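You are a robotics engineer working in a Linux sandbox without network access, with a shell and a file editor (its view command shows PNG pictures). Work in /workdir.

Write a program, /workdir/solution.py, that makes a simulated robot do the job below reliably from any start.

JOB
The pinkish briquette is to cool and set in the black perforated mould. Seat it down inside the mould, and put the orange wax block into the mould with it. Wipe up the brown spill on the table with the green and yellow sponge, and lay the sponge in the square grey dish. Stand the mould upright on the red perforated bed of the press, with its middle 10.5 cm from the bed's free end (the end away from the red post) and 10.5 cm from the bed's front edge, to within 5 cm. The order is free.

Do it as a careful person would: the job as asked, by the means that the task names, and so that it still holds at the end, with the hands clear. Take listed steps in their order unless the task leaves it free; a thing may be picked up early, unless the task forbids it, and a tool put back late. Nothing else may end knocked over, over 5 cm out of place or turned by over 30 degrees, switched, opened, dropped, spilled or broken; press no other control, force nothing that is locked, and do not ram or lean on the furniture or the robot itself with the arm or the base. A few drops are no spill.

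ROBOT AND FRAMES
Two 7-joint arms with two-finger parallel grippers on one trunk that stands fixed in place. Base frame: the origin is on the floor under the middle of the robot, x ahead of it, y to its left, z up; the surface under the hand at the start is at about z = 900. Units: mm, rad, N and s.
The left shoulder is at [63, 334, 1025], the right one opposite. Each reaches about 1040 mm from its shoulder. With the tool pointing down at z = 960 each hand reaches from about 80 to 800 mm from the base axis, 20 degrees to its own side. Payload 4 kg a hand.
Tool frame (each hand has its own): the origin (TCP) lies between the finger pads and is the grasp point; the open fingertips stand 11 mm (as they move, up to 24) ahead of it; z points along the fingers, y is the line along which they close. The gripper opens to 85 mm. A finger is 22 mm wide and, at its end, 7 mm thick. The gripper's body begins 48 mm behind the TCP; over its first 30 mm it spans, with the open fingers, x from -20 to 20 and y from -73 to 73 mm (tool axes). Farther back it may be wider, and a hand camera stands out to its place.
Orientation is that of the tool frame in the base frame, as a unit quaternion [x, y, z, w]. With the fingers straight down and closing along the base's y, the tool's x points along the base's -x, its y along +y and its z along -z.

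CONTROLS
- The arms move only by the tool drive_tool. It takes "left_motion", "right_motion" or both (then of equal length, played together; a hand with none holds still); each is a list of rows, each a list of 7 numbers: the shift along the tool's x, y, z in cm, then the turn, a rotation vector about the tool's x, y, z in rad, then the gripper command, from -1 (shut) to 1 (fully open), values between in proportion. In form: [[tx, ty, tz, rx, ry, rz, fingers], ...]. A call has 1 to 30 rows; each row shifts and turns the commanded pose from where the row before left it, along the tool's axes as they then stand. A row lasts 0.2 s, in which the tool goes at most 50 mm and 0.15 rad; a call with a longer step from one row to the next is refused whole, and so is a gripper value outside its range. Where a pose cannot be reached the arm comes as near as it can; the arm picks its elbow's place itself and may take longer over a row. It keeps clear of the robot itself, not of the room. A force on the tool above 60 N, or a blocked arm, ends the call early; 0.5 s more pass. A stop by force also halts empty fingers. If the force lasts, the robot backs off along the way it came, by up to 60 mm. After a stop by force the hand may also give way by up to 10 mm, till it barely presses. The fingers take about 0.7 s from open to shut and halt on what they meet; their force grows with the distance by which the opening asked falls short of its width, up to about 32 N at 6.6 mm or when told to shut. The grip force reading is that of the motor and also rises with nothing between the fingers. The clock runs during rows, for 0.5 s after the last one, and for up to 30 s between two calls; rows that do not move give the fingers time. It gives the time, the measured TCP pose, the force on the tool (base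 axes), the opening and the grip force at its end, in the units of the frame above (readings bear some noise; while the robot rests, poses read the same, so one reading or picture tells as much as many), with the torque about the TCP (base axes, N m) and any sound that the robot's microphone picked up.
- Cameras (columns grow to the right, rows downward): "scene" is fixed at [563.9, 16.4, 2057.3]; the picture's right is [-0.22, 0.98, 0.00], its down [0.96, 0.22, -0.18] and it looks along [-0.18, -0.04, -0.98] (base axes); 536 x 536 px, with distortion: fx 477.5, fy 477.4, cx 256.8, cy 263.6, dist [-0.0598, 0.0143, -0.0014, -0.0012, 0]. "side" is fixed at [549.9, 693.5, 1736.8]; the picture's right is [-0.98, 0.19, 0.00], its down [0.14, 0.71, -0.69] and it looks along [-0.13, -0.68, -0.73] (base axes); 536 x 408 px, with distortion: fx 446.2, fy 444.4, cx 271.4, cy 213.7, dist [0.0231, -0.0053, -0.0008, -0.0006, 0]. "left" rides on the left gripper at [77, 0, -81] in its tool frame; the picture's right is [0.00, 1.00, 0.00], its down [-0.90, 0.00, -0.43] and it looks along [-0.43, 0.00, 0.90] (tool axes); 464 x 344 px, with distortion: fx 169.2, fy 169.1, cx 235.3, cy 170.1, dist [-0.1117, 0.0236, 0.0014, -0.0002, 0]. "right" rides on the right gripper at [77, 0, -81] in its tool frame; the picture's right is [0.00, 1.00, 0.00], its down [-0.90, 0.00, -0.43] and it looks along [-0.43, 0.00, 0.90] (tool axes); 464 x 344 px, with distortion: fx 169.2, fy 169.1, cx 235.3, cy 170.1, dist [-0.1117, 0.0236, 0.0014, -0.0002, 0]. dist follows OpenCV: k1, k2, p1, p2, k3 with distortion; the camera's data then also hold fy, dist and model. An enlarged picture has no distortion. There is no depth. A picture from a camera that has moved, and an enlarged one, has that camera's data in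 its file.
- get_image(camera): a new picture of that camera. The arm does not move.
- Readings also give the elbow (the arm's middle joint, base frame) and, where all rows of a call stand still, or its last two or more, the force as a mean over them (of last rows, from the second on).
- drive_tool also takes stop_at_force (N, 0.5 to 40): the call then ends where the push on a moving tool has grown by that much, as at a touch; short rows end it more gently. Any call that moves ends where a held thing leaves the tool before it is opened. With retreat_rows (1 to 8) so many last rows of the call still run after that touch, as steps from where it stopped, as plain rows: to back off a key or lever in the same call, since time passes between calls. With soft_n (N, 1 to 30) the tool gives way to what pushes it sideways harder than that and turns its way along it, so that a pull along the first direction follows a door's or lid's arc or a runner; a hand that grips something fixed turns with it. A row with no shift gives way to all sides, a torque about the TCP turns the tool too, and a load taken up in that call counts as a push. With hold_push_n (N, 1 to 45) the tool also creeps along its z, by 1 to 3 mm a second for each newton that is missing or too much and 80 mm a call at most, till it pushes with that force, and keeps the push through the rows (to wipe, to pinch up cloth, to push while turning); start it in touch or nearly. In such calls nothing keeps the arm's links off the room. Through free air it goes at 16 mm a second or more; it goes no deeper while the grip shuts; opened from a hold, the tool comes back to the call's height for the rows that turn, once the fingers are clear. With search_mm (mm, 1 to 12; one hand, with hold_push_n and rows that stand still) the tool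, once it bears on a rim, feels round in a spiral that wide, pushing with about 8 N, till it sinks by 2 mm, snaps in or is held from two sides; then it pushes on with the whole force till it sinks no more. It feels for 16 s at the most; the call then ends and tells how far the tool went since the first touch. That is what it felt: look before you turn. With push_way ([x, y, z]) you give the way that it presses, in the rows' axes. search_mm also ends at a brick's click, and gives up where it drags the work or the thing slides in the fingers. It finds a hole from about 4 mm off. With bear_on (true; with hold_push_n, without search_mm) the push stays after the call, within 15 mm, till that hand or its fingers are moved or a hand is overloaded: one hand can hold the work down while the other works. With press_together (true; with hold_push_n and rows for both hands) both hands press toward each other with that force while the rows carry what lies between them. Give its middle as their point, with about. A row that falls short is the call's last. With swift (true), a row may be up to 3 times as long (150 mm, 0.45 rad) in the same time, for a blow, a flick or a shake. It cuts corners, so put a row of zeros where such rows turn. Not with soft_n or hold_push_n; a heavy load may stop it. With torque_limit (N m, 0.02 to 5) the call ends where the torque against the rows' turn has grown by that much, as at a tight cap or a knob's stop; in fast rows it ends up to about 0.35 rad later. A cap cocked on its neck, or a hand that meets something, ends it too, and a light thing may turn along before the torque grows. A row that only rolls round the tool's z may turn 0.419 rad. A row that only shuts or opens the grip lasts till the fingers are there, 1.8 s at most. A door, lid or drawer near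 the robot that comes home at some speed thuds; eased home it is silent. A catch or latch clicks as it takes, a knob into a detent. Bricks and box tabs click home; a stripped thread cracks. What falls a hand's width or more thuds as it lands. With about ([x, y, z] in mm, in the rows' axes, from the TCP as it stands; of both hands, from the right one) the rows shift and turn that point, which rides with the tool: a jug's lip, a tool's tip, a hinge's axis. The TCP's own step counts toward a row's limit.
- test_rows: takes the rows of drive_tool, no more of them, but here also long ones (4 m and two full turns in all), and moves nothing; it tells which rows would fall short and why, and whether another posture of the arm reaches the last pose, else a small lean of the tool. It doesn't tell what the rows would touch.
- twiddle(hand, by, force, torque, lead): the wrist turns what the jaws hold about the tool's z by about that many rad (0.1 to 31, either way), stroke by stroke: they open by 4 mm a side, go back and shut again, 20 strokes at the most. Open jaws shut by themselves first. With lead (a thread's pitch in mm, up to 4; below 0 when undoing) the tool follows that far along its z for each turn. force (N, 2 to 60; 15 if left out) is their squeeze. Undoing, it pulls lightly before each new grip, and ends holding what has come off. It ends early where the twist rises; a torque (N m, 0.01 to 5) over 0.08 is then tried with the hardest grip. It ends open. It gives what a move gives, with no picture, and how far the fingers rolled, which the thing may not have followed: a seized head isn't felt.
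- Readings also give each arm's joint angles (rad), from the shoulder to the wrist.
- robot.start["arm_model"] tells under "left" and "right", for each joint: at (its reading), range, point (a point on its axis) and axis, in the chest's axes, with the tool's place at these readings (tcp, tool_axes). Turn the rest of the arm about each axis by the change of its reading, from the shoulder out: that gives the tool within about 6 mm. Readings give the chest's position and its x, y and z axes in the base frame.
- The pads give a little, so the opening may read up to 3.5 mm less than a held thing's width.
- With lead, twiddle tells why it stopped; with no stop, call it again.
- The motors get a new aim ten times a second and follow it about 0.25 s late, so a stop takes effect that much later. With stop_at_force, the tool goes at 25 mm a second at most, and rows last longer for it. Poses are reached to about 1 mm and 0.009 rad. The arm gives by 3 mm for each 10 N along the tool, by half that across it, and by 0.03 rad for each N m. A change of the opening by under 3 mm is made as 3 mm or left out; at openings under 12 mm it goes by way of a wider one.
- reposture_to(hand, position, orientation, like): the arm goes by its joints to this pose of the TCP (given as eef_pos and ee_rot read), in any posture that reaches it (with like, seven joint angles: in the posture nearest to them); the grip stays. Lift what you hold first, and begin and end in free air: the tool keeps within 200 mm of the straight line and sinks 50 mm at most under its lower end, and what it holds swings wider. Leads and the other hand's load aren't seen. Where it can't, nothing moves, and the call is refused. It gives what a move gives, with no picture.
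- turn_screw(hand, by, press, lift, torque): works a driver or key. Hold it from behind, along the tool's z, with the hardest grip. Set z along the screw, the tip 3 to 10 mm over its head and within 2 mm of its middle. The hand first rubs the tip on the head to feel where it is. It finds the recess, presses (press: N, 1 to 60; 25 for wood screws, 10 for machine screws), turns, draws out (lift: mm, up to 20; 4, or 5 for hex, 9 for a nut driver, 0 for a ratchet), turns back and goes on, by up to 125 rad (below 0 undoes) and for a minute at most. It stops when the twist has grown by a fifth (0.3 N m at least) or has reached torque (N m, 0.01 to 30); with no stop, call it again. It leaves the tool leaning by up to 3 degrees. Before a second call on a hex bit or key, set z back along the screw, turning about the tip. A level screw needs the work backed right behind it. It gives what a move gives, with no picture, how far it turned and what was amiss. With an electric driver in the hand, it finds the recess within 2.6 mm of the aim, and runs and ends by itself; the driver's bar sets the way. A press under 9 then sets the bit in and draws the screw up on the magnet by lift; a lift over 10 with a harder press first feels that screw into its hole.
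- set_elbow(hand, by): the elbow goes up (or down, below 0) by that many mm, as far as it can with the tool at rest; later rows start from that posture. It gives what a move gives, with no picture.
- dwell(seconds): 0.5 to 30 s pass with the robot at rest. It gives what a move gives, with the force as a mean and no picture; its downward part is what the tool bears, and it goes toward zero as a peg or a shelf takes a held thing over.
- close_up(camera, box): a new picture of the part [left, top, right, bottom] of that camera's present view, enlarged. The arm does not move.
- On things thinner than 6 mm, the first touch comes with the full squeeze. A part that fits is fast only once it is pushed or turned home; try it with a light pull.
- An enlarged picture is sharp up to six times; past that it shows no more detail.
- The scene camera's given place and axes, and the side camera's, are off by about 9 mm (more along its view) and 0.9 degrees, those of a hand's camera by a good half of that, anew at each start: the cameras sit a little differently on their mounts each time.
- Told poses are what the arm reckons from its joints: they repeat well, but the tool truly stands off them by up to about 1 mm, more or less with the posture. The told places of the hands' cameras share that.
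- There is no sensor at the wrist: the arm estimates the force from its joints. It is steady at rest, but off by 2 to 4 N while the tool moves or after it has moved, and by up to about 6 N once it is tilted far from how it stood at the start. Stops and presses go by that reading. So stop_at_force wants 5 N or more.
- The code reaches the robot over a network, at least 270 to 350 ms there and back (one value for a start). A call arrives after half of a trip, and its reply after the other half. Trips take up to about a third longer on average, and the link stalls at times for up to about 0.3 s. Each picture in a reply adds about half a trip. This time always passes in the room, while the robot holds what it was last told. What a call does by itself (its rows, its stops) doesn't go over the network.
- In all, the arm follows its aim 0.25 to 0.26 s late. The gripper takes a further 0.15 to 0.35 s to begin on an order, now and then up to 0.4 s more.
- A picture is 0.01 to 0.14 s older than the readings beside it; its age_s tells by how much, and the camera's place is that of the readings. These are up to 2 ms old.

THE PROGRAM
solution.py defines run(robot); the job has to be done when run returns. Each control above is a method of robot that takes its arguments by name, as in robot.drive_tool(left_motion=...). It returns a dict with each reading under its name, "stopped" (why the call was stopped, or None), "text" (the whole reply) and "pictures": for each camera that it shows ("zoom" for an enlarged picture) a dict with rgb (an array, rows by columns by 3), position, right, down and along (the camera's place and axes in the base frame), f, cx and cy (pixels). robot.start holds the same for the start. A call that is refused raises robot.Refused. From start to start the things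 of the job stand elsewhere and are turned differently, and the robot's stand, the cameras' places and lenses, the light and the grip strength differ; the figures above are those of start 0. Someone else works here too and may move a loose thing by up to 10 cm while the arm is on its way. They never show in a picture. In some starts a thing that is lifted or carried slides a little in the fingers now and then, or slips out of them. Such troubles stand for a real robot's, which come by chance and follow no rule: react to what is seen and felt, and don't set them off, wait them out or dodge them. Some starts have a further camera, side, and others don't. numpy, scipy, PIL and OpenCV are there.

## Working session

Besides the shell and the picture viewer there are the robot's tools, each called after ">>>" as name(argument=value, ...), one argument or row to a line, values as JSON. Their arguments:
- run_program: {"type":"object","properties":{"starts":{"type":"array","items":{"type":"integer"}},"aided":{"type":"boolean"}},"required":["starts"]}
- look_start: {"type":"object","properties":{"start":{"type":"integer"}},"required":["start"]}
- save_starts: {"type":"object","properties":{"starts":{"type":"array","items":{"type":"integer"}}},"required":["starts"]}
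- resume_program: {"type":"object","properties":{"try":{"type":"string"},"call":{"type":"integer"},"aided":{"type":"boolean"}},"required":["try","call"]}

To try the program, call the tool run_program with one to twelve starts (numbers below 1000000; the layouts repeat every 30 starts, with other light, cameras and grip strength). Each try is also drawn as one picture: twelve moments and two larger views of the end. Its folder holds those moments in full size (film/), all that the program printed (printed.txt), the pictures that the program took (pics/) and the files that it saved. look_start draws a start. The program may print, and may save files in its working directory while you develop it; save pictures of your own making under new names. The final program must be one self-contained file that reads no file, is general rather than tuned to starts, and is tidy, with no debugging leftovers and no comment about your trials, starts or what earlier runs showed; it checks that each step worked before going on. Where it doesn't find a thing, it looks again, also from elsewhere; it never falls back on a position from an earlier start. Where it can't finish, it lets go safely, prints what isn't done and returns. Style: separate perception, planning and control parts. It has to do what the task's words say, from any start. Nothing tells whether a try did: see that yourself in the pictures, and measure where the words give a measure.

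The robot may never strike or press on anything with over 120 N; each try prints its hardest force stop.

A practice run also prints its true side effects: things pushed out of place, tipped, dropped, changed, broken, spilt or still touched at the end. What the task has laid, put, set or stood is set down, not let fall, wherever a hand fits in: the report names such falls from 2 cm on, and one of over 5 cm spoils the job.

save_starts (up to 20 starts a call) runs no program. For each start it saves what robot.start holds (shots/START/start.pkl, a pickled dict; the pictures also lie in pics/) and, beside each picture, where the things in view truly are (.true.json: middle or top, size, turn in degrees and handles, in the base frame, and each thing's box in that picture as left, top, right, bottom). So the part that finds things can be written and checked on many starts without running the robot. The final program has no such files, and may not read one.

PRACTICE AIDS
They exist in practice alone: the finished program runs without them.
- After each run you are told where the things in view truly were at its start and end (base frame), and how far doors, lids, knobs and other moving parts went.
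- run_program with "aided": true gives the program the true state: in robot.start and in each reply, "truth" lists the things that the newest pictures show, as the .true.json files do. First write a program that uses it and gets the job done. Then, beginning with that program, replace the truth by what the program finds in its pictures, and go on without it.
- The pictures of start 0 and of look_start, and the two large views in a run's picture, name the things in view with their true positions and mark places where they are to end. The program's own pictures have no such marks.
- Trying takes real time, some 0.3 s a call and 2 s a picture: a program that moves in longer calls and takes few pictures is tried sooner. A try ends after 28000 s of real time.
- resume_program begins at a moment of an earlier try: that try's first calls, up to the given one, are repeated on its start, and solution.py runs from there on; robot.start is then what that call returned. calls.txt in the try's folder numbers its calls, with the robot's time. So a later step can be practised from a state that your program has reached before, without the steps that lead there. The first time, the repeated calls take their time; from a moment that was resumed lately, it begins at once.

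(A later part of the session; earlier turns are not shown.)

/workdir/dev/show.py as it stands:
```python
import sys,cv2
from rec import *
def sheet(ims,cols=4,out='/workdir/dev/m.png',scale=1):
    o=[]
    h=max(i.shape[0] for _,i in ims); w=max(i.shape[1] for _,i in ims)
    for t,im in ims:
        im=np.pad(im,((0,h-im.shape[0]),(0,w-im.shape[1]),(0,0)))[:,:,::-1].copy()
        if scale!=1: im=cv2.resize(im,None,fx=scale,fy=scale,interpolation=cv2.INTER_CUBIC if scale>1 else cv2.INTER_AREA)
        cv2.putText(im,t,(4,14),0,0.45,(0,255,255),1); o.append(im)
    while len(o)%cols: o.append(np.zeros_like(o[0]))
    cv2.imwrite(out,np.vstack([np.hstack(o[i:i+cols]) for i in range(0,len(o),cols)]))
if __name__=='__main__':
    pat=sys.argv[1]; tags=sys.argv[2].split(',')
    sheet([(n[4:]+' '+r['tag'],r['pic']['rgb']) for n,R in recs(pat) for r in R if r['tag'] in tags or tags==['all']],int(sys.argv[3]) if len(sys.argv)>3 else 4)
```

```bash
cd /workdir/dev; cat src/c_planning.py src/d_control.py
```

```text
# ======================================================================================
# Planning
# ======================================================================================

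OUTWARD = {"left": 1, "right": -1}
SHOULDER = np.array([63.0, 334.0, 1025.0])
WRIST_BEHIND_TCP, EASY_REACH = 310.0, 690.0
HAND_SPHERES = np.array([           # x, y, z and radius, in the tool's axes
    (0, 50, -35, 24), (0, -50, -35, 24), (0, 0, -90, 45), (77, 0, -81, 25), (55, 0, -178, 40),
    (0, 0, -150, 45), (0, 0, -200, 45), (0, 0, -250, 50), (0, 0, -310, 55)], float)
TRANSIT = TABLE + 180               # at this height an empty hand clears all that stands on the table
LANE = 270.0                        # hands move sideways this far in front of the bed's middle
PRESS_HEAD = Thing("press head", (180, 213, 265), 0, RED)


@dataclass(frozen=True, eq=False)
class Pose:
    """The fingers point down, leaning toward the heading by the tilt, and close across the heading."""
    position: np.ndarray
    heading: float
    tilt: float

    @property
    def axes(self):
        return turn("z", self.heading) @ np.diag([1.0, -1.0, -1.0]) @ turn("y", self.tilt)

    @property
    def height(self):
        return float(self.position[2])

    def at(self, position):
        return replace(self, position=np.array(position, float))

    def at_height(self, z):
        return self.at(at_height(self.position, z))

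    def shifted(self, ahead=0.0, aside=0.0, up=0.0):
        return self.at(self.position + turn("z", self.heading) @ [ahead, aside, up])


@dataclass(frozen=True)
class Grip:
    """How a thing is taken: between the jaws across its width, or by one of its long walls."""
    tilt: float
    depth: float        # of the fingertips below the thing's top
    open_to: float
    shut_to: float
    width: float        # the opening while it is held
    release_to: float
    aside: float = 0.0  # of the jaws from the thing's middle, along its width axis


GRIPS = {
    MOULD: Grip(tilt=30, depth=38, open_to=25, shut_to=0, width=4, release_to=25, aside=-46),
    BRIQUETTE: Grip(tilt=35, depth=17, open_to=85, shut_to=0, width=80, release_to=85),
    WAX: Grip(tilt=30, depth=12, open_to=60, shut_to=0, width=35, release_to=48),
    SPONGE: Grip(tilt=12, depth=23, open_to=80, shut_to=44, width=46, release_to=72),
}


@dataclass(frozen=True, eq=False)
class Load:
    """A held thing: where it was taken from, and where its middle lies in the tool's axes."""
    origin: Box
    taken_at: Pose
    offset: np.ndarray

    @property
    def grip(self):
        return GRIPS[self.origin.thing]

    @property
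    def hang(self):
        """How far its underside lies below the TCP."""
        return self.taken_at.height - self.origin.bottom

    def box(self, tool):
        """Where it is with the tool at this pose."""
        rotation = tool.axes @ self.taken_at.axes.T
        return Box(self.origin.thing, tool.position + tool.axes @ self.offset, rotation @ self.origin.axes)

    def standing(self, point, heading, support):
        """The pose in which it stands with its middle on this point of the support."""
        pose = Pose(at_height(point, support + self.origin.half[2]), heading, self.grip.tilt)
        return pose.at(pose.position - pose.axes @ self.offset)


class Press:
    """The press's bed, the mould's goal on it, and the ways that keep clear of its head and lever."""

    def __init__(self, bed):
        self.bed = bed
        along, across = bed.axes[:, 0], bed.axes[:, 1]
        self.inward = across if across @ bed.centre > 0 else -across
        self.heading = bearing(self.inward)
        self.goal = at_height(bed.centre + (bed.half[0] - GOAL_MARGIN) * along
                              - (bed.half[1] - GOAL_MARGIN) * self.inward, bed.top)
        self.head = Box.standing(PRESS_HEAD, bed.centre - (bed.half[0] - 70) * along, bed.yaw, TABLE)

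    def in_lane(self, pose):
        depth = (pose.position - self.bed.centre) @ self.inward
        return pose.at(pose.position - max(depth + LANE, 0.0) * self.inward)

    def route(self, start, goal, height):
        """Up to the height, out in front of the press, along it, and in and down to the goal."""
        rising, sinking = (pose.at_height(max(pose.height, height)) for pose in (start, goal))
        if flat_distance(start.position, goal.position) < 150 and abs(start.heading - goal.heading) < 45:
            level = max(start.height, goal.height)
            return [start.at_height(level), goal.at_height(level), goal]
        corner = self.in_lane(sinking)
        return [rising, self.in_lane(rising), corner.at_height(min(rising.height, sinking.height)),
                corner, sinking, goal]


def survey_poses(side):
    """Poses with varied turns and tilts, to see the table and to calibrate the hand's camera by."""
    out = OUTWARD[side]
    return [Pose(np.array([x, out * y, TABLE + z]), out * heading, tilt) for x, y, z, heading, tilt in (
        (350, 225, 280, -90, 25), (380, 225, 250, -30, -5), (350, 285, 270, 80, 15),
        (400, 225, 280, 20, 50), (420, 190, 280, -10, 30))]


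def parking_pose(side):
    out = OUTWARD[side]
    return Pose(np.array([280.0, out * 450.0, TABLE + 300]), -out * 90.0, 0.0)


def grasp_pose(box, heading):
    grip = GRIPS[box.thing]
    middle = box.to_base([0, grip.aside, box.half[2] - grip.depth / 2])
    pose = Pose(middle, heading, grip.tilt)
    lead = fingertip_lead(grip.width) - grip.depth / 2 / np.cos(np.radians(grip.tilt))
    return pose.at(middle - lead * pose.axes[:, 2])


def look_pose(box, heading, load=None):
    """A pose from which the hand's camera sees the whole outline of the thing, past what the hand holds."""
    if load is None or load.origin.thing is WAX:
        pose = Pose(at_height(box.centre, box.top), heading, 25.0)
        return pose.shifted(ahead=-25, up=55 if box.bottom > TABLE + 20 else 110)
    return Pose(at_height(box.centre, box.top), heading, load.grip.tilt).shifted(ahead=-110, up=100)


def awkwardness(side, pose, boxes, cloud):
    """A cost for a pose that comes near other things, stretches the arm or twists the wrist."""
    centres, radii = pose.position + HAND_SPHERES[:, :3] @ pose.axes.T, HAND_SPHERES[:, 3]
    gaps = [box.distance(centres) - radii for box in boxes] + [cloud.query(centres)[0] - radii]
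    wrist = pose.position - WRIST_BEHIND_TCP * pose.axes[:, 2]
    stretch = np.linalg.norm(wrist - SHOULDER * [1, OUTWARD[side], 1]) - EASY_REACH
    return 3 * max(25 - np.min(gaps), 0) + 2 * max(stretch, 0) + 5 * max(abs(pose.heading) - 120, 0)


def choose_heading(side, box, poses_for, boxes, cloud):
    """Of the headings along the box, the one whose poses are the least awkward."""
    period = 90 if box.half[0] == box.half[1] else 180
    headings = [nearest_turn(box.yaw + angle, 0.0, 360) for angle in range(0, 360, period)]
    return min(headings, key=lambda heading: 0.1 * abs(heading + 8 * OUTWARD[side])
               + sum(awkwardness(side, pose, boxes, cloud) for pose in poses_for(heading)))


def wiping_strokes(spill, heading):
    """The corners of a path to and fro that takes the sponge over the whole spill."""
    axes = turn("z", heading)
    low, high = np.min(spill @ axes, axis=0), np.max(spill @ axes, axis=0)
    ends = [low[0] - 12, high[0] + 12]
    lanes = np.linspace(low[1] + 5, high[1] - 5, int(np.ceil((high[1] - low[1]) / 35)) + 1)
    return [axes @ [end, lane, TABLE] for index, lane in enumerate(lanes) for end in ends[::(-1) ** index]]


# ======================================================================================
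# Control
# ======================================================================================

FULL_OPENING = 85.0
ROWS_PER_CALL, ROW_TURN = 30, 7.5
BRISK, GENTLE, CREEP = 40.0, 22.0, 4.0      # mm per row


@dataclass(frozen=True, eq=False)
class Tool:
    """The measured state of a hand."""
    position: np.ndarray
    axes: np.ndarray
    opening: float


class Arm:
    """One arm: straight moves, guarded moves, the grip, and what it holds."""

    def __init__(self, robot, side):
        self.robot, self.side = robot, side
        self.reading = robot.start
        self.opening_asked = min(self.tool.opening, FULL_OPENING)
        self.roll_sense = np.sign(robot.start["arm_model"][side]["axis"][-1][2])
        self.load = None

    def read(self, name):
        return self.reading[f"{self.side}_{name}"]

    @property
    def tool(self):
        axes = Rotation.from_quat(self.read("ee_rot")).as_matrix()
        return Tool(np.array(self.read("eef_pos"), float), axes, float(self.read("opening")))

    @property
    def pose(self):
        """The measured pose, with the heading counted the way the wrist is wound."""
        tool = self.tool
        roll = self.roll_sense * np.degrees(self.read("joint angles")[-1])
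        heading = nearest_turn(bearing(tool.axes[:, 1]) + 90, roll, 360)
        tilt = np.degrees(np.arctan2(tool.axes[:, 2] @ direction(heading), -tool.axes[2, 2]))
        return Pose(tool.position, heading, float(tilt))

    def holds(self, grip):
        return abs(self.tool.opening - grip.width) < min(grip.width / 2, 6) + 0.5 and self.read("grasp_force") > 2

    def _drive(self, poses, **options):
        """Play one row for each pose; gives whether a touch that was asked for ended the call."""
        fingers = 2 * self.opening_asked / FULL_OPENING - 1
        rows, last = [], self.tool
        for pose in poses:
            shift = last.axes.T @ (pose.position - last.position) / 10
            spin = Rotation.from_matrix(last.axes.T @ pose.axes).as_rotvec()
            rows.append([*shift.tolist(), *spin.tolist(), fingers])
            last = pose
        self.reading = self.robot.drive_tool(**{f"{self.side}_motion": rows}, **options)
        stopped = self.reading["stopped"]
        if stopped and "as much as was asked" not in stopped:
            raise Setback(stopped)
        return bool(stopped)

    def _follow(self, goal, step, **options):
        start = self.pose
        first, last = (np.array([*pose.position, pose.heading, pose.tilt]) for pose in (start, goal))
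        rows = max(np.linalg.norm(last[:3] - first[:3]) / step, np.linalg.norm(last[3:] - first[3:]) / ROW_TURN)
        poses = [Pose(values[:3], *values[3:]) for values in np.linspace(first, last, int(rows) + 2)[1:]]
        for index in range(0, len(poses), ROWS_PER_CALL):
            if self._drive(poses[index:index + ROWS_PER_CALL], **options):
                return True
        return False

    def is_at(self, goal, distance, angle):
        pose = self.pose
        return (np.linalg.norm(pose.position - goal.position) < distance
                and np.hypot(pose.heading - goal.heading, pose.tilt - goal.tilt) < angle)

    def move(self, goal):
        """Go straight through free air."""
        if not self.is_at(goal, 3, 1):
            self._follow(goal, BRISK if self.load is None else GENTLE)
        if not self.is_at(goal, 12, 5):
            raise Setback(f"the {self.side} hand fell short of its aim")

    def settle(self, goal):
        """Go there, and make good what the move left over."""
        self.move(goal)
        self._follow(goal, CREEP)

    def feel(self, goal, force):
        """Creep toward the goal; gives whether the hand met this force on the way."""
        return self._follow(goal, CREEP, stop_at_force=force)

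    def rub(self, goal, force):
        """Slide to the goal while pushing down with this force."""
        self._follow(goal.at_height(self.pose.height), 10.0, hold_push_n=force)

    def rest(self):
        self._drive([self.tool] * 2)

    def set_jaws(self, opening):
        if opening != self.opening_asked:
            self.opening_asked = opening
            self.rest()
```

```bash
cd /workdir/dev; cat src/e_job.py; cat wrap.py; cat r2.py
```

```text
# ======================================================================================
# The job
# ======================================================================================

ATTEMPTS = 5
HOVER = 25.0                # of the fingertips or the load over what they come down on
GOAL_TOLERANCE = 30.0
SPILL_TOLERANCE = 0.03
NUDGES = [(0, 0), (0, 0), (0, 2.5), (0, -2.5), (4, 0), (-4, 0), (8, 0), (-8, 0)]     # ahead and aside


class Workbench:
    """What is known of the scene, and the skills of finding, taking and setting down."""

    def __init__(self, robot):
        self.eyes = Eyes(robot)
        self.arms = {side: Arm(robot, side) for side in ("right", "left")}
        self.on_table = self.press = self.tub = self.spill = None
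        self.places = {}

    # ---- looking

    def look(self, arm):
        arm.rest()
        return [self.eyes.hand_view(arm.side, arm.tool, arm.load and arm.load.box(arm.tool))]

    def tour(self, arm):
        """Views of the table from all of the arm's survey poses."""
        views = []
        for pose in survey_poses(arm.side):
            self.travel(arm, pose)
            views += self.look(arm)
        return views

    def calibrate(self, arm):
        arm.set_jaws(FULL_OPENING)
        shots = [(self.eyes.picture(arm.side), arm.tool)]
        for pose in survey_poses(arm.side):
            arm.move(pose)
            arm.rest()
            shots.append((self.eyes.picture(arm.side), arm.tool))
        arm.move(parking_pose(arm.side))
        return self.eyes.calibrate(arm.side, shots)

    def survey(self):
        """Calibrate both hand cameras, and find the press and all that lies on the table."""
        views = [view for arm in self.arms.values() for view in self.calibrate(arm)]
        self.on_table = table_outline(views)
        bed = find_bed(views, self.on_table) or find_bed(views + self.eyes.fixed_views(), self.on_table)
        if bed is None:
            raise Setback("the press is not to be seen")
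        self.press = Press(bed)
        self.tub = cKDTree(find_tub(views))
        for thing in (MOULD, BRIQUETTE, WAX, SPONGE, DISH):
            self.places[thing] = self.scan(views, thing, Grid.workspace(4))
        self.spill = find_spill(views, Grid.workspace(3), self.on_bare_table)

    def on_bare_table(self, points):
        taken = [box.covers(points, 20) for box in (self.press.bed, *self.places.values()) if box]
        return self.on_table(points) & ~np.any(taken, axis=0)

    def scan(self, views, thing, grid, guess=None):
        """The thing as the views show it within the grid, on the table or on the press's bed, or None."""
        bed, head = self.press.bed, self.press.head
        guesses = search(views, thing, TABLE, grid, lambda points: self.on_table(points) & ~bed.covers(points))
        guesses += search(views, thing, bed.top, grid, lambda points: bed.covers(points) & ~head.covers(points, 30))
        return locate(views, guesses + ([guess] if guess else []))

    def wider_views(self, arm):
        """Sets of views of the whole table, each from elsewhere than the last."""
        self.park(arm)
        yield self.eyes.fixed_views()[:1]
        for each in sorted(self.arms.values(), key=lambda other: other is not arm):
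            views = self.tour(each)
            self.park(each)
            yield views

    def heading_for(self, arm, box):
        if self.press.bed.covers(box.centre):
            return nearest_turn(box.yaw, self.press.heading)

        def poses(heading):
            final = arm.load.standing(box.centre, heading, box.bottom) if arm.load else grasp_pose(box, heading)
            return look_pose(box, heading, arm.load), final

        held = arm.load and arm.load.origin.thing
        others = [other for thing, other in self.places.items() if other and thing not in (box.thing, held)]
        return choose_heading(arm.side, box, poses, others + [self.press.head], self.tub)

    def examine(self, arm, box):
        """Look from above until the thing lies where the camera was aimed; gives its place, or None."""
        for _ in range(3):
            self.travel(arm, look_pose(box, self.heading_for(arm, box), arm.load))
            aim, box = box, self.scan(self.look(arm), box.thing, Grid.around(box.centre, 240, 3), box)
            if box is None or aim.matches(box, 15, 15, 10):
                break
        return box

    def find(self, arm, thing):
        """The thing's exact place, by a close look where it was last seen or where wider looks show it."""
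        leads = itertools.chain([self.places[thing]],
                                (self.scan(views, thing, Grid.workspace(4)) for views in self.wider_views(arm)))
        for lead in leads:
            self.places[thing] = lead and self.examine(arm, lead)
            if self.places[thing]:
                return self.places[thing]
        raise Setback(f"the {thing.name} is not to be seen")

    def lies_still(self, arm, box):
        seen = locate(self.look(arm), [box])
        return seen is not None and box.matches(seen, 10, 6, 5)

    # ---- moving

    def travel(self, arm, goal):
        height = TRANSIT
        if arm.load:
            held = arm.load.origin.thing
            tops = [box.top for thing, box in self.places.items()
                    if box and thing is not held and not self.press.bed.covers(box.centre)]
            height = max(tops, default=TABLE) + HOVER + arm.load.hang
        for pose in self.press.route(arm.pose, goal, height):
            arm.move(pose)

    def park(self, arm):
        self.travel(arm, parking_pose(arm.side))

    def hover(self, arm, thing, aim, rise):
        """Bring the hand over the pose that aim gives for the thing, following the thing if it is moved."""
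        for _ in range(3):
            box = self.find(arm, thing)
            pose = aim(box, self.heading_for(arm, box))
            if arm.load is None:
                arm.set_jaws(GRIPS[thing].open_to)
            self.travel(arm, pose.shifted(up=rise))
            if self.lies_still(arm, box):
                return box, pose
            if arm.load is None:
                arm.set_jaws(FULL_OPENING)
        raise Setback(f"the {thing.name} is not where the hand came down")

    def lower(self, arm, pose, rise, force, leeway, nudges=NUDGES[:2]):
        """Creep down to the pose. What is met more than the leeway above it is tried again, nudged aside."""
        for ahead, aside in nudges:
            aim = pose.shifted(ahead, aside)
            arm.settle(aim.shifted(up=rise))
            touched = arm.feel(aim.shifted(up=-15 if arm.load else 0), force)
            if arm.load and not touched:
                raise Setback(f"there is nothing under the {arm.load.origin.thing.name}")
            if arm.pose.height < pose.height + leeway:
                return
            rise = min(rise, arm.pose.height - pose.height + 8)
            arm.move(aim.shifted(up=rise))
        raise Setback("something is in the hand's way")

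    def take(self, arm, thing):
        grip = GRIPS[thing]
        arm.set_jaws(FULL_OPENING)
        box, pose = self.hover(arm, thing, grasp_pose, grip.depth + HOVER)
        self.lower(arm, pose, grip.depth + HOVER, force=8, leeway=4, nudges=NUDGES[:4])
        offset = pose.axes.T @ (box.centre - arm.pose.position)
        offset[1] = pose.axes[:, 1] @ (box.centre - pose.position)
        arm.set_jaws(grip.shut_to)
        if not arm.holds(grip):
            raise Setback(f"the jaws missed the {thing.name}")
        arm.load = Load(box, pose, offset)
        arm.move(pose.shifted(up=HOVER))

    def let_go(self, arm):
        """Open the jaws as far as need be, and draw the hand up and away."""
        load, pose = arm.load, arm.pose
        self.places[load.origin.thing] = load.box(arm.tool)
        arm.load = None
        arm.set_jaws(load.grip.release_to)
        arm.move(pose.shifted(up=load.grip.depth + 15))
        arm.set_jaws(FULL_OPENING)

    def set_down(self, arm, pose, rise=HOVER, force=6):
        self.travel(arm, pose.shifted(up=rise))
        self.lower(arm, pose, rise, force, leeway=18)
        self.let_go(arm)

    def recover(self, arm):
        """After a setback: put back what is still held, or note where it fell, and get the hand clear."""
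        load = arm.load
        if load and arm.holds(load.grip):
            arm.move(arm.pose.shifted(up=HOVER))
            self.set_down(arm, load.taken_at, force=10)
        elif load:
            fallen = load.box(arm.tool)
            support = self.press.bed.top if self.press.bed.covers(fallen.centre) else TABLE
            self.places[fallen.thing] = Box.standing(fallen.thing, fallen.centre, fallen.yaw, support)
            arm.load = None
        arm.set_jaws(max(arm.opening_asked, min(arm.tool.opening + 20, FULL_OPENING)))
        arm.move(arm.pose.at_height(max(arm.pose.height, TRANSIT)))
        arm.set_jaws(FULL_OPENING)


class Job:
    """The steps of the job. Each inspection gives the next step that is still to do, or None."""

    def __init__(self, bench):
        self.bench, self.press = bench, bench.press
        press_side, other_side = ("left", "right") if self.press.goal[1] > 0 else ("right", "left")
        self.press_arm, self.wiping_arm = bench.arms[press_side], bench.arms[other_side]
        self.spill_seen = False

    # ---- the mould and its contents

    def inspect_press(self):
        bench, arm = self.bench, self.press_arm
        if not (bench.places[MOULD] and self.press.bed.covers(bench.places[MOULD].centre)):
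            return self.stand_the_mould
        mould = bench.find(arm, MOULD)
        if flat_distance(mould.centre, self.press.goal) > GOAL_TOLERANCE:
            return self.stand_the_mould
        views, floor = bench.look(arm), mould.bottom + MOULD_WALL
        briquette = locate(views, [Box.standing(BRIQUETTE, mould.centre, mould.yaw, floor)])
        if briquette is None:
            return self.seat_the_briquette
        bench.places[BRIQUETTE] = briquette
        wax = locate(views, search(views, WAX, briquette.top, Grid.around(mould.centre, 150, 2), mould.covers))
        if wax is None:
            return self.add_the_wax
        bench.places[WAX] = wax
        return None

    def stand_the_mould(self):
        arm = self.press_arm
        self.bench.take(arm, MOULD)
        pose = arm.load.standing(self.press.goal, self.press.heading, self.press.bed.top)
        self.bench.set_down(arm, pose, rise=35, force=12)

    def seat_the_briquette(self):
        """The fingers don't fit in beside it, so it is lowered until they rest on the rim."""
        bench, arm, mould = self.bench, self.press_arm, self.bench.places[MOULD]
        bench.take(arm, BRIQUETTE)
        grip = arm.load.grip
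        over_rim = arm.load.standing(mould.centre, nearest_turn(mould.yaw, self.press.heading), mould.top)
        sinking = BRIQUETTE.size[2] - grip.depth - FINGER_HALF_WIDTH * np.sin(np.radians(grip.tilt))
        bench.travel(arm, over_rim.shifted(up=HOVER))
        bench.lower(arm, over_rim.shifted(up=-sinking), sinking + HOVER, force=6, leeway=10, nudges=NUDGES)
        bench.let_go(arm)

    def add_the_wax(self):
        bench, arm = self.bench, self.press_arm
        bench.take(arm, WAX)
        level = bench.places[BRIQUETTE].top
        rise = bench.places[MOULD].top - level + HOVER
        _, pose = bench.hover(arm, MOULD, lambda box, heading: arm.load.standing(box.centre, heading, level), rise)
        bench.set_down(arm, pose, rise)

    # ---- the spill and the sponge

    def inspect_table(self):
        bench, arm = self.bench, self.wiping_arm
        if not self.spill_seen:
            self.outline_the_spill()
        if not self.spill_is_gone():
            return self.wipe_the_spill
        dish = bench.find(arm, DISH)
        views = bench.look(arm)
        floor = dish.bottom + DISH_FLOOR
        sponge = locate(views, search(views, SPONGE, floor, Grid.around(dish.centre, 120, 2), dish.covers))
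        if sponge is None or not dish.covers(sponge.corners).all():
            return self.lay_the_sponge_in_the_dish
        bench.places[SPONGE] = sponge
        return None

    def outline_the_spill(self):
        bench, arm = self.bench, self.wiping_arm
        leads = itertools.chain([bench.spill], (find_spill(views, Grid.workspace(3), bench.on_bare_table)
                                                for views in bench.wider_views(arm)))
        for lead in leads:
            if lead is not None:
                middle = lead.mean(axis=0)
                bench.travel(arm, Pose(at_height(middle, TRANSIT), self.press.heading, 20.0).shifted(ahead=-25))
                bench.spill = find_spill(bench.look(arm), Grid.around(middle, 150, 2), bench.on_bare_table)
                self.spill_seen = bench.spill is not None
                if self.spill_seen:
                    return
        raise Setback("the spill is not to be seen")

    def spill_is_gone(self):
        bench, arm = self.bench, self.wiping_arm
        pose = Pose(at_height(bench.spill.mean(axis=0), TRANSIT), self.press.heading, 20.0).shifted(ahead=-25)
        if arm.load:
            pose = replace(pose, tilt=arm.load.grip.tilt).shifted(aside=140 * OUTWARD[arm.side], up=-40)
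        bench.travel(arm, pose)
        return spill_left(bench.look(arm), bench.spill) < SPILL_TOLERANCE

    def wipe_the_spill(self):
        bench, arm = self.bench, self.wiping_arm
        bench.take(arm, SPONGE)
        strokes = [arm.load.standing(point, self.press.heading, TABLE)
                   for point in wiping_strokes(bench.spill, self.press.heading)]
        for _ in range(3):
            bench.travel(arm, strokes[0].shifted(up=HOVER))
            bench.lower(arm, strokes[0], HOVER, force=5, leeway=18)
            for pose in strokes[1:]:
                arm.rub(pose, force=6)
            if self.spill_is_gone():
                break
        self.lay_the_sponge_in_the_dish()

    def lay_the_sponge_in_the_dish(self):
        bench, arm = self.bench, self.wiping_arm
        if arm.load is None:
            bench.take(arm, SPONGE)
        rise = DISH.size[2] - DISH_FLOOR + HOVER
        _, pose = bench.hover(arm, DISH, lambda box, heading: arm.load.standing(
            box.centre, heading, box.bottom + DISH_FLOOR), rise)
        bench.set_down(arm, pose, rise, force=5)

    # ---- the whole

    def work_off(self, arm, inspect):
        """Do the steps that the inspection asks for; gives what stays undone, or None."""
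        attempts, undone = Counter(), None
        while True:
            step = inspect
            try:
                step = inspect()
                if step is None or attempts[step] == ATTEMPTS:
                    undone = step
                    break
                attempts[step] += 1
                step()
            except Setback as setback:
                print(f"Setback in '{describe(step)}': {setback}")
                self.bench.recover(arm)
                attempts[inspect] += step == inspect
                if attempts[inspect] == ATTEMPTS:
                    undone = inspect
                    break
        self.bench.park(arm)
        return undone


def describe(step):
    return step.__name__.replace("_", " ")


def run(robot):
    bench = Workbench(robot)
    bench.survey()
    job = Job(bench)
    undone = [job.work_off(job.press_arm, job.inspect_press), job.work_off(job.wiping_arm, job.inspect_table)]
    for step in filter(None, undone):
        print(f"Not done: {describe(step)}.")


# ---------------- dev wrapper
import builtins as _b, pickle as _pk, traceback as _tb, time as _time
np.set_printoptions(precision=1, suppress=True, linewidth=200)
_log=open('log.txt','w'); _REC=[]; _S=dict(truth={},t=0,tag='')
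def _L(*a): _b.print(*a,file=_log,flush=True)
def print(*a): _L('PRINT',*a); _b.print(*[str(x)[:110] for x in a])
_KEY={MOULD:'mould',BRIQUETTE:'wet',WAX:'wax b',DISH:'dish',BED:'loading',SPONGE:'sponge'}
def _true(th):
    for nm,t in _S['truth'].items():
        if _KEY[th] in nm:
            if th is MOULD: return Box(th,np.array(t['centre'])+20*direction(t['yaw']),turn('z',t['yaw']+90)),t
            if th is BRIQUETTE: return Box(th,np.array(t['centre']),turn('z',t['yaw']+90)),t
            if th is BED: return Box(th,np.array(t['top'])+[1.5,-118.5,-22.5],turn('z',90)),t
            if th is SPONGE:
                c=np.array(t['corners'])[:,:2]; e=max([c[1]-c[0],c[2]-c[1]],key=np.linalg.norm)
                return Box(th,np.array(t['centre']),turn('z',bearing(e))),t
            return Box(th,np.array(t['centre']),turn('z',t['yaw'])),t
    return None,None
def _fmt(b):
    if not isinstance(b,Box): return str(b)
    o='%s %s yaw %.1f'%(b.thing.name,b.centre,b.yaw)
    t,raw=_true(b.thing)
    if t is not None:
        per=90 if b.thing is DISH else 360 if b.thing is MOULD else 180
        o+=' ERR %s %.1f tilt %s'%(t.to_local(b.centre),nearest_turn(b.yaw,t.yaw,per)-t.yaw,raw.get('tilt'))
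    return o
class _Proxy:
    def __init__(s,r): s.r=r; s.start=r.start; s.Refused=r.Refused; s.n=0; s.last=r.start
    def __getattr__(s,name):
        def call(**k):
            r=getattr(s.r,name)(**k); s.n+=1
            if name=='get_image':
                c=k['camera']
                for t in r.get('truth') or []: _S['truth'][t['name']]=t
                hand=c in('left','right')
                _REC.append(dict(tag=_S['tag'],n=s.n,cam=c,pic=r['pictures'][c],truth=r.get('truth'),p=np.array(s.last[c+'_eef_pos']) if hand else None,R=Rotation.from_quat(s.last[c+'_ee_rot']).as_matrix() if hand else None,open=s.last[c+'_opening'] if hand else None))
                _L('   #%d picture %s rec %d'%(s.n,c,len(_REC)-1))
            elif name=='drive_tool':
                s.last=r; side='left' if 'left_motion' in k else 'right'; g=lambda x:r.get(side+'_'+x)
                R=Rotation.from_quat(g('ee_rot')).as_matrix()
                _L('   #%d t=%.0f %s rows %d %s p %s h %.0f F %s open %s %s q %s'%(s.n,r['t'],side[0],len(k[side+'_motion']),{a:b for a,b in k.items() if 'motion' not in a} or '',np.array(g('eef_pos')),bearing(R[:,1])+90,g('wrist_force'),g('opening'),g('grasp_force'),np.round(g('joint angles'),1)),('STOP '+r['stopped'][:100]) if r['stopped'] else '')
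                for l in r['text'].split('\n'):
                    if not l.startswith(('left_','right_','t:','chest','left joints allow','right joints allow','stopped','truth')): _L('   >>',l[:300])
            return r
        return call
def _wrap(cls,name):
    f=getattr(cls,name)
    def g(self,*a,**k):
        d=' '.join(x.name if isinstance(x,Thing) else x.thing.name if isinstance(x,Box) else '' for x in a).strip()
        old=_S['tag']; _S['tag']=name+':'+d; _L('>',name,d)
        try: r=f(self,*a,**k)
        finally: _S['tag']=old
        if r is not None and name!='calibrate': _L('<',name,d,getattr(r,'__name__',None) or (_fmt(r[0]) if isinstance(r,tuple) else _fmt(r)))
        return r
    g.__name__=name; setattr(cls,name,g)
for _n in 'calibrate examine find lies_still hover lower take let_go set_down recover'.split(): _wrap(Workbench,_n)
for _n in [n for n,f in vars(Job).items() if callable(f) and not n.startswith('_') and n!='work_off']: _wrap(Job,_n)
_refine=refine
def refine(views,guess):
    b,s=_refine(views,guess); _L('      refine',_fmt(b),'score %.2f'%s,'from',guess.centre); return b,s
_spill_left=spill_left
def spill_left(v,s):
    r=_spill_left(v,s); _L('      spill_left %.3f'%r,len(s),s.mean(0)); return r
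_cm=calibrate_mount
def calibrate_mount(v):
    m=_cm(v); _S.setdefault('mounts',[]).append((m,np.median([x.wood for x in v],0))); _L('mount',m); return m
_run=run
def run(robot):
    t0=_time.process_time()
    try: _run(_Proxy(robot))
    except BaseException:
        _L(_tb.format_exc()); raise
    finally:
        _L('cpu %.0f'%(_time.process_time()-t0)); _pk.dump((_REC,_S.get('mounts')),open('rec2.pkl','wb'))
import pickle,glob,sys,types,cv2,numpy as np
import final as F
from show import sheet
from off import truebox,tr,KEY,err,paint
np.set_printoptions(precision=1,suppress=True,linewidth=170)
def load(d):
    R,M=pickle.load(open('/workdir/runs/'+d+'/rec2.pkl','rb')); return R,dict(zip(('right','left'),M))
def runs(pat):
    for d in sorted(glob.glob('/workdir/runs/'+pat+'/rec2.pkl')): yield (d.split('/')[-2],*load(d.split('/')[-2]))
def view(C,r):
    if r['cam'] in C: return F.View(r['pic'],F.Tool(r['p'],r['R'],r['open']),*C[r['cam']])
    return F.View(r['pic'])
def panel(v,boxes=(),k=1.5):
    im=cv2.resize((255*(v.rgb/255.)**.65).astype(np.uint8),None,fx=k,fy=k,interpolation=cv2.INTER_CUBIC)
    h=cv2.resize(v.seen,im.shape[1::-1])<.5; im[h,1]=np.minimum(im[h,1].astype(int)+25,255)
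    for B,col in boxes:
        if B is not None:
            for p in F.silhouette(v,B)[1]: cv2.circle(im,tuple(np.round((p+.5)*k-.5).astype(int).tolist()),1,col,-1)
    return im
if __name__=='__main__':
    R,C=load(sys.argv[1]); ims=[]
    for i in map(int,sys.argv[2].split(',')):
        v=view(C,R[i]); ims.append(('%d %s'%(i,R[i]['tag']),panel(v,k=1.25)))
        if len(sys.argv)>3: ims.append(('',cv2.resize(paint(v),None,fx=1.25,fy=1.25)))
    sheet(ims,min(len(ims),3 if len(sys.argv)<4 else 2))
```

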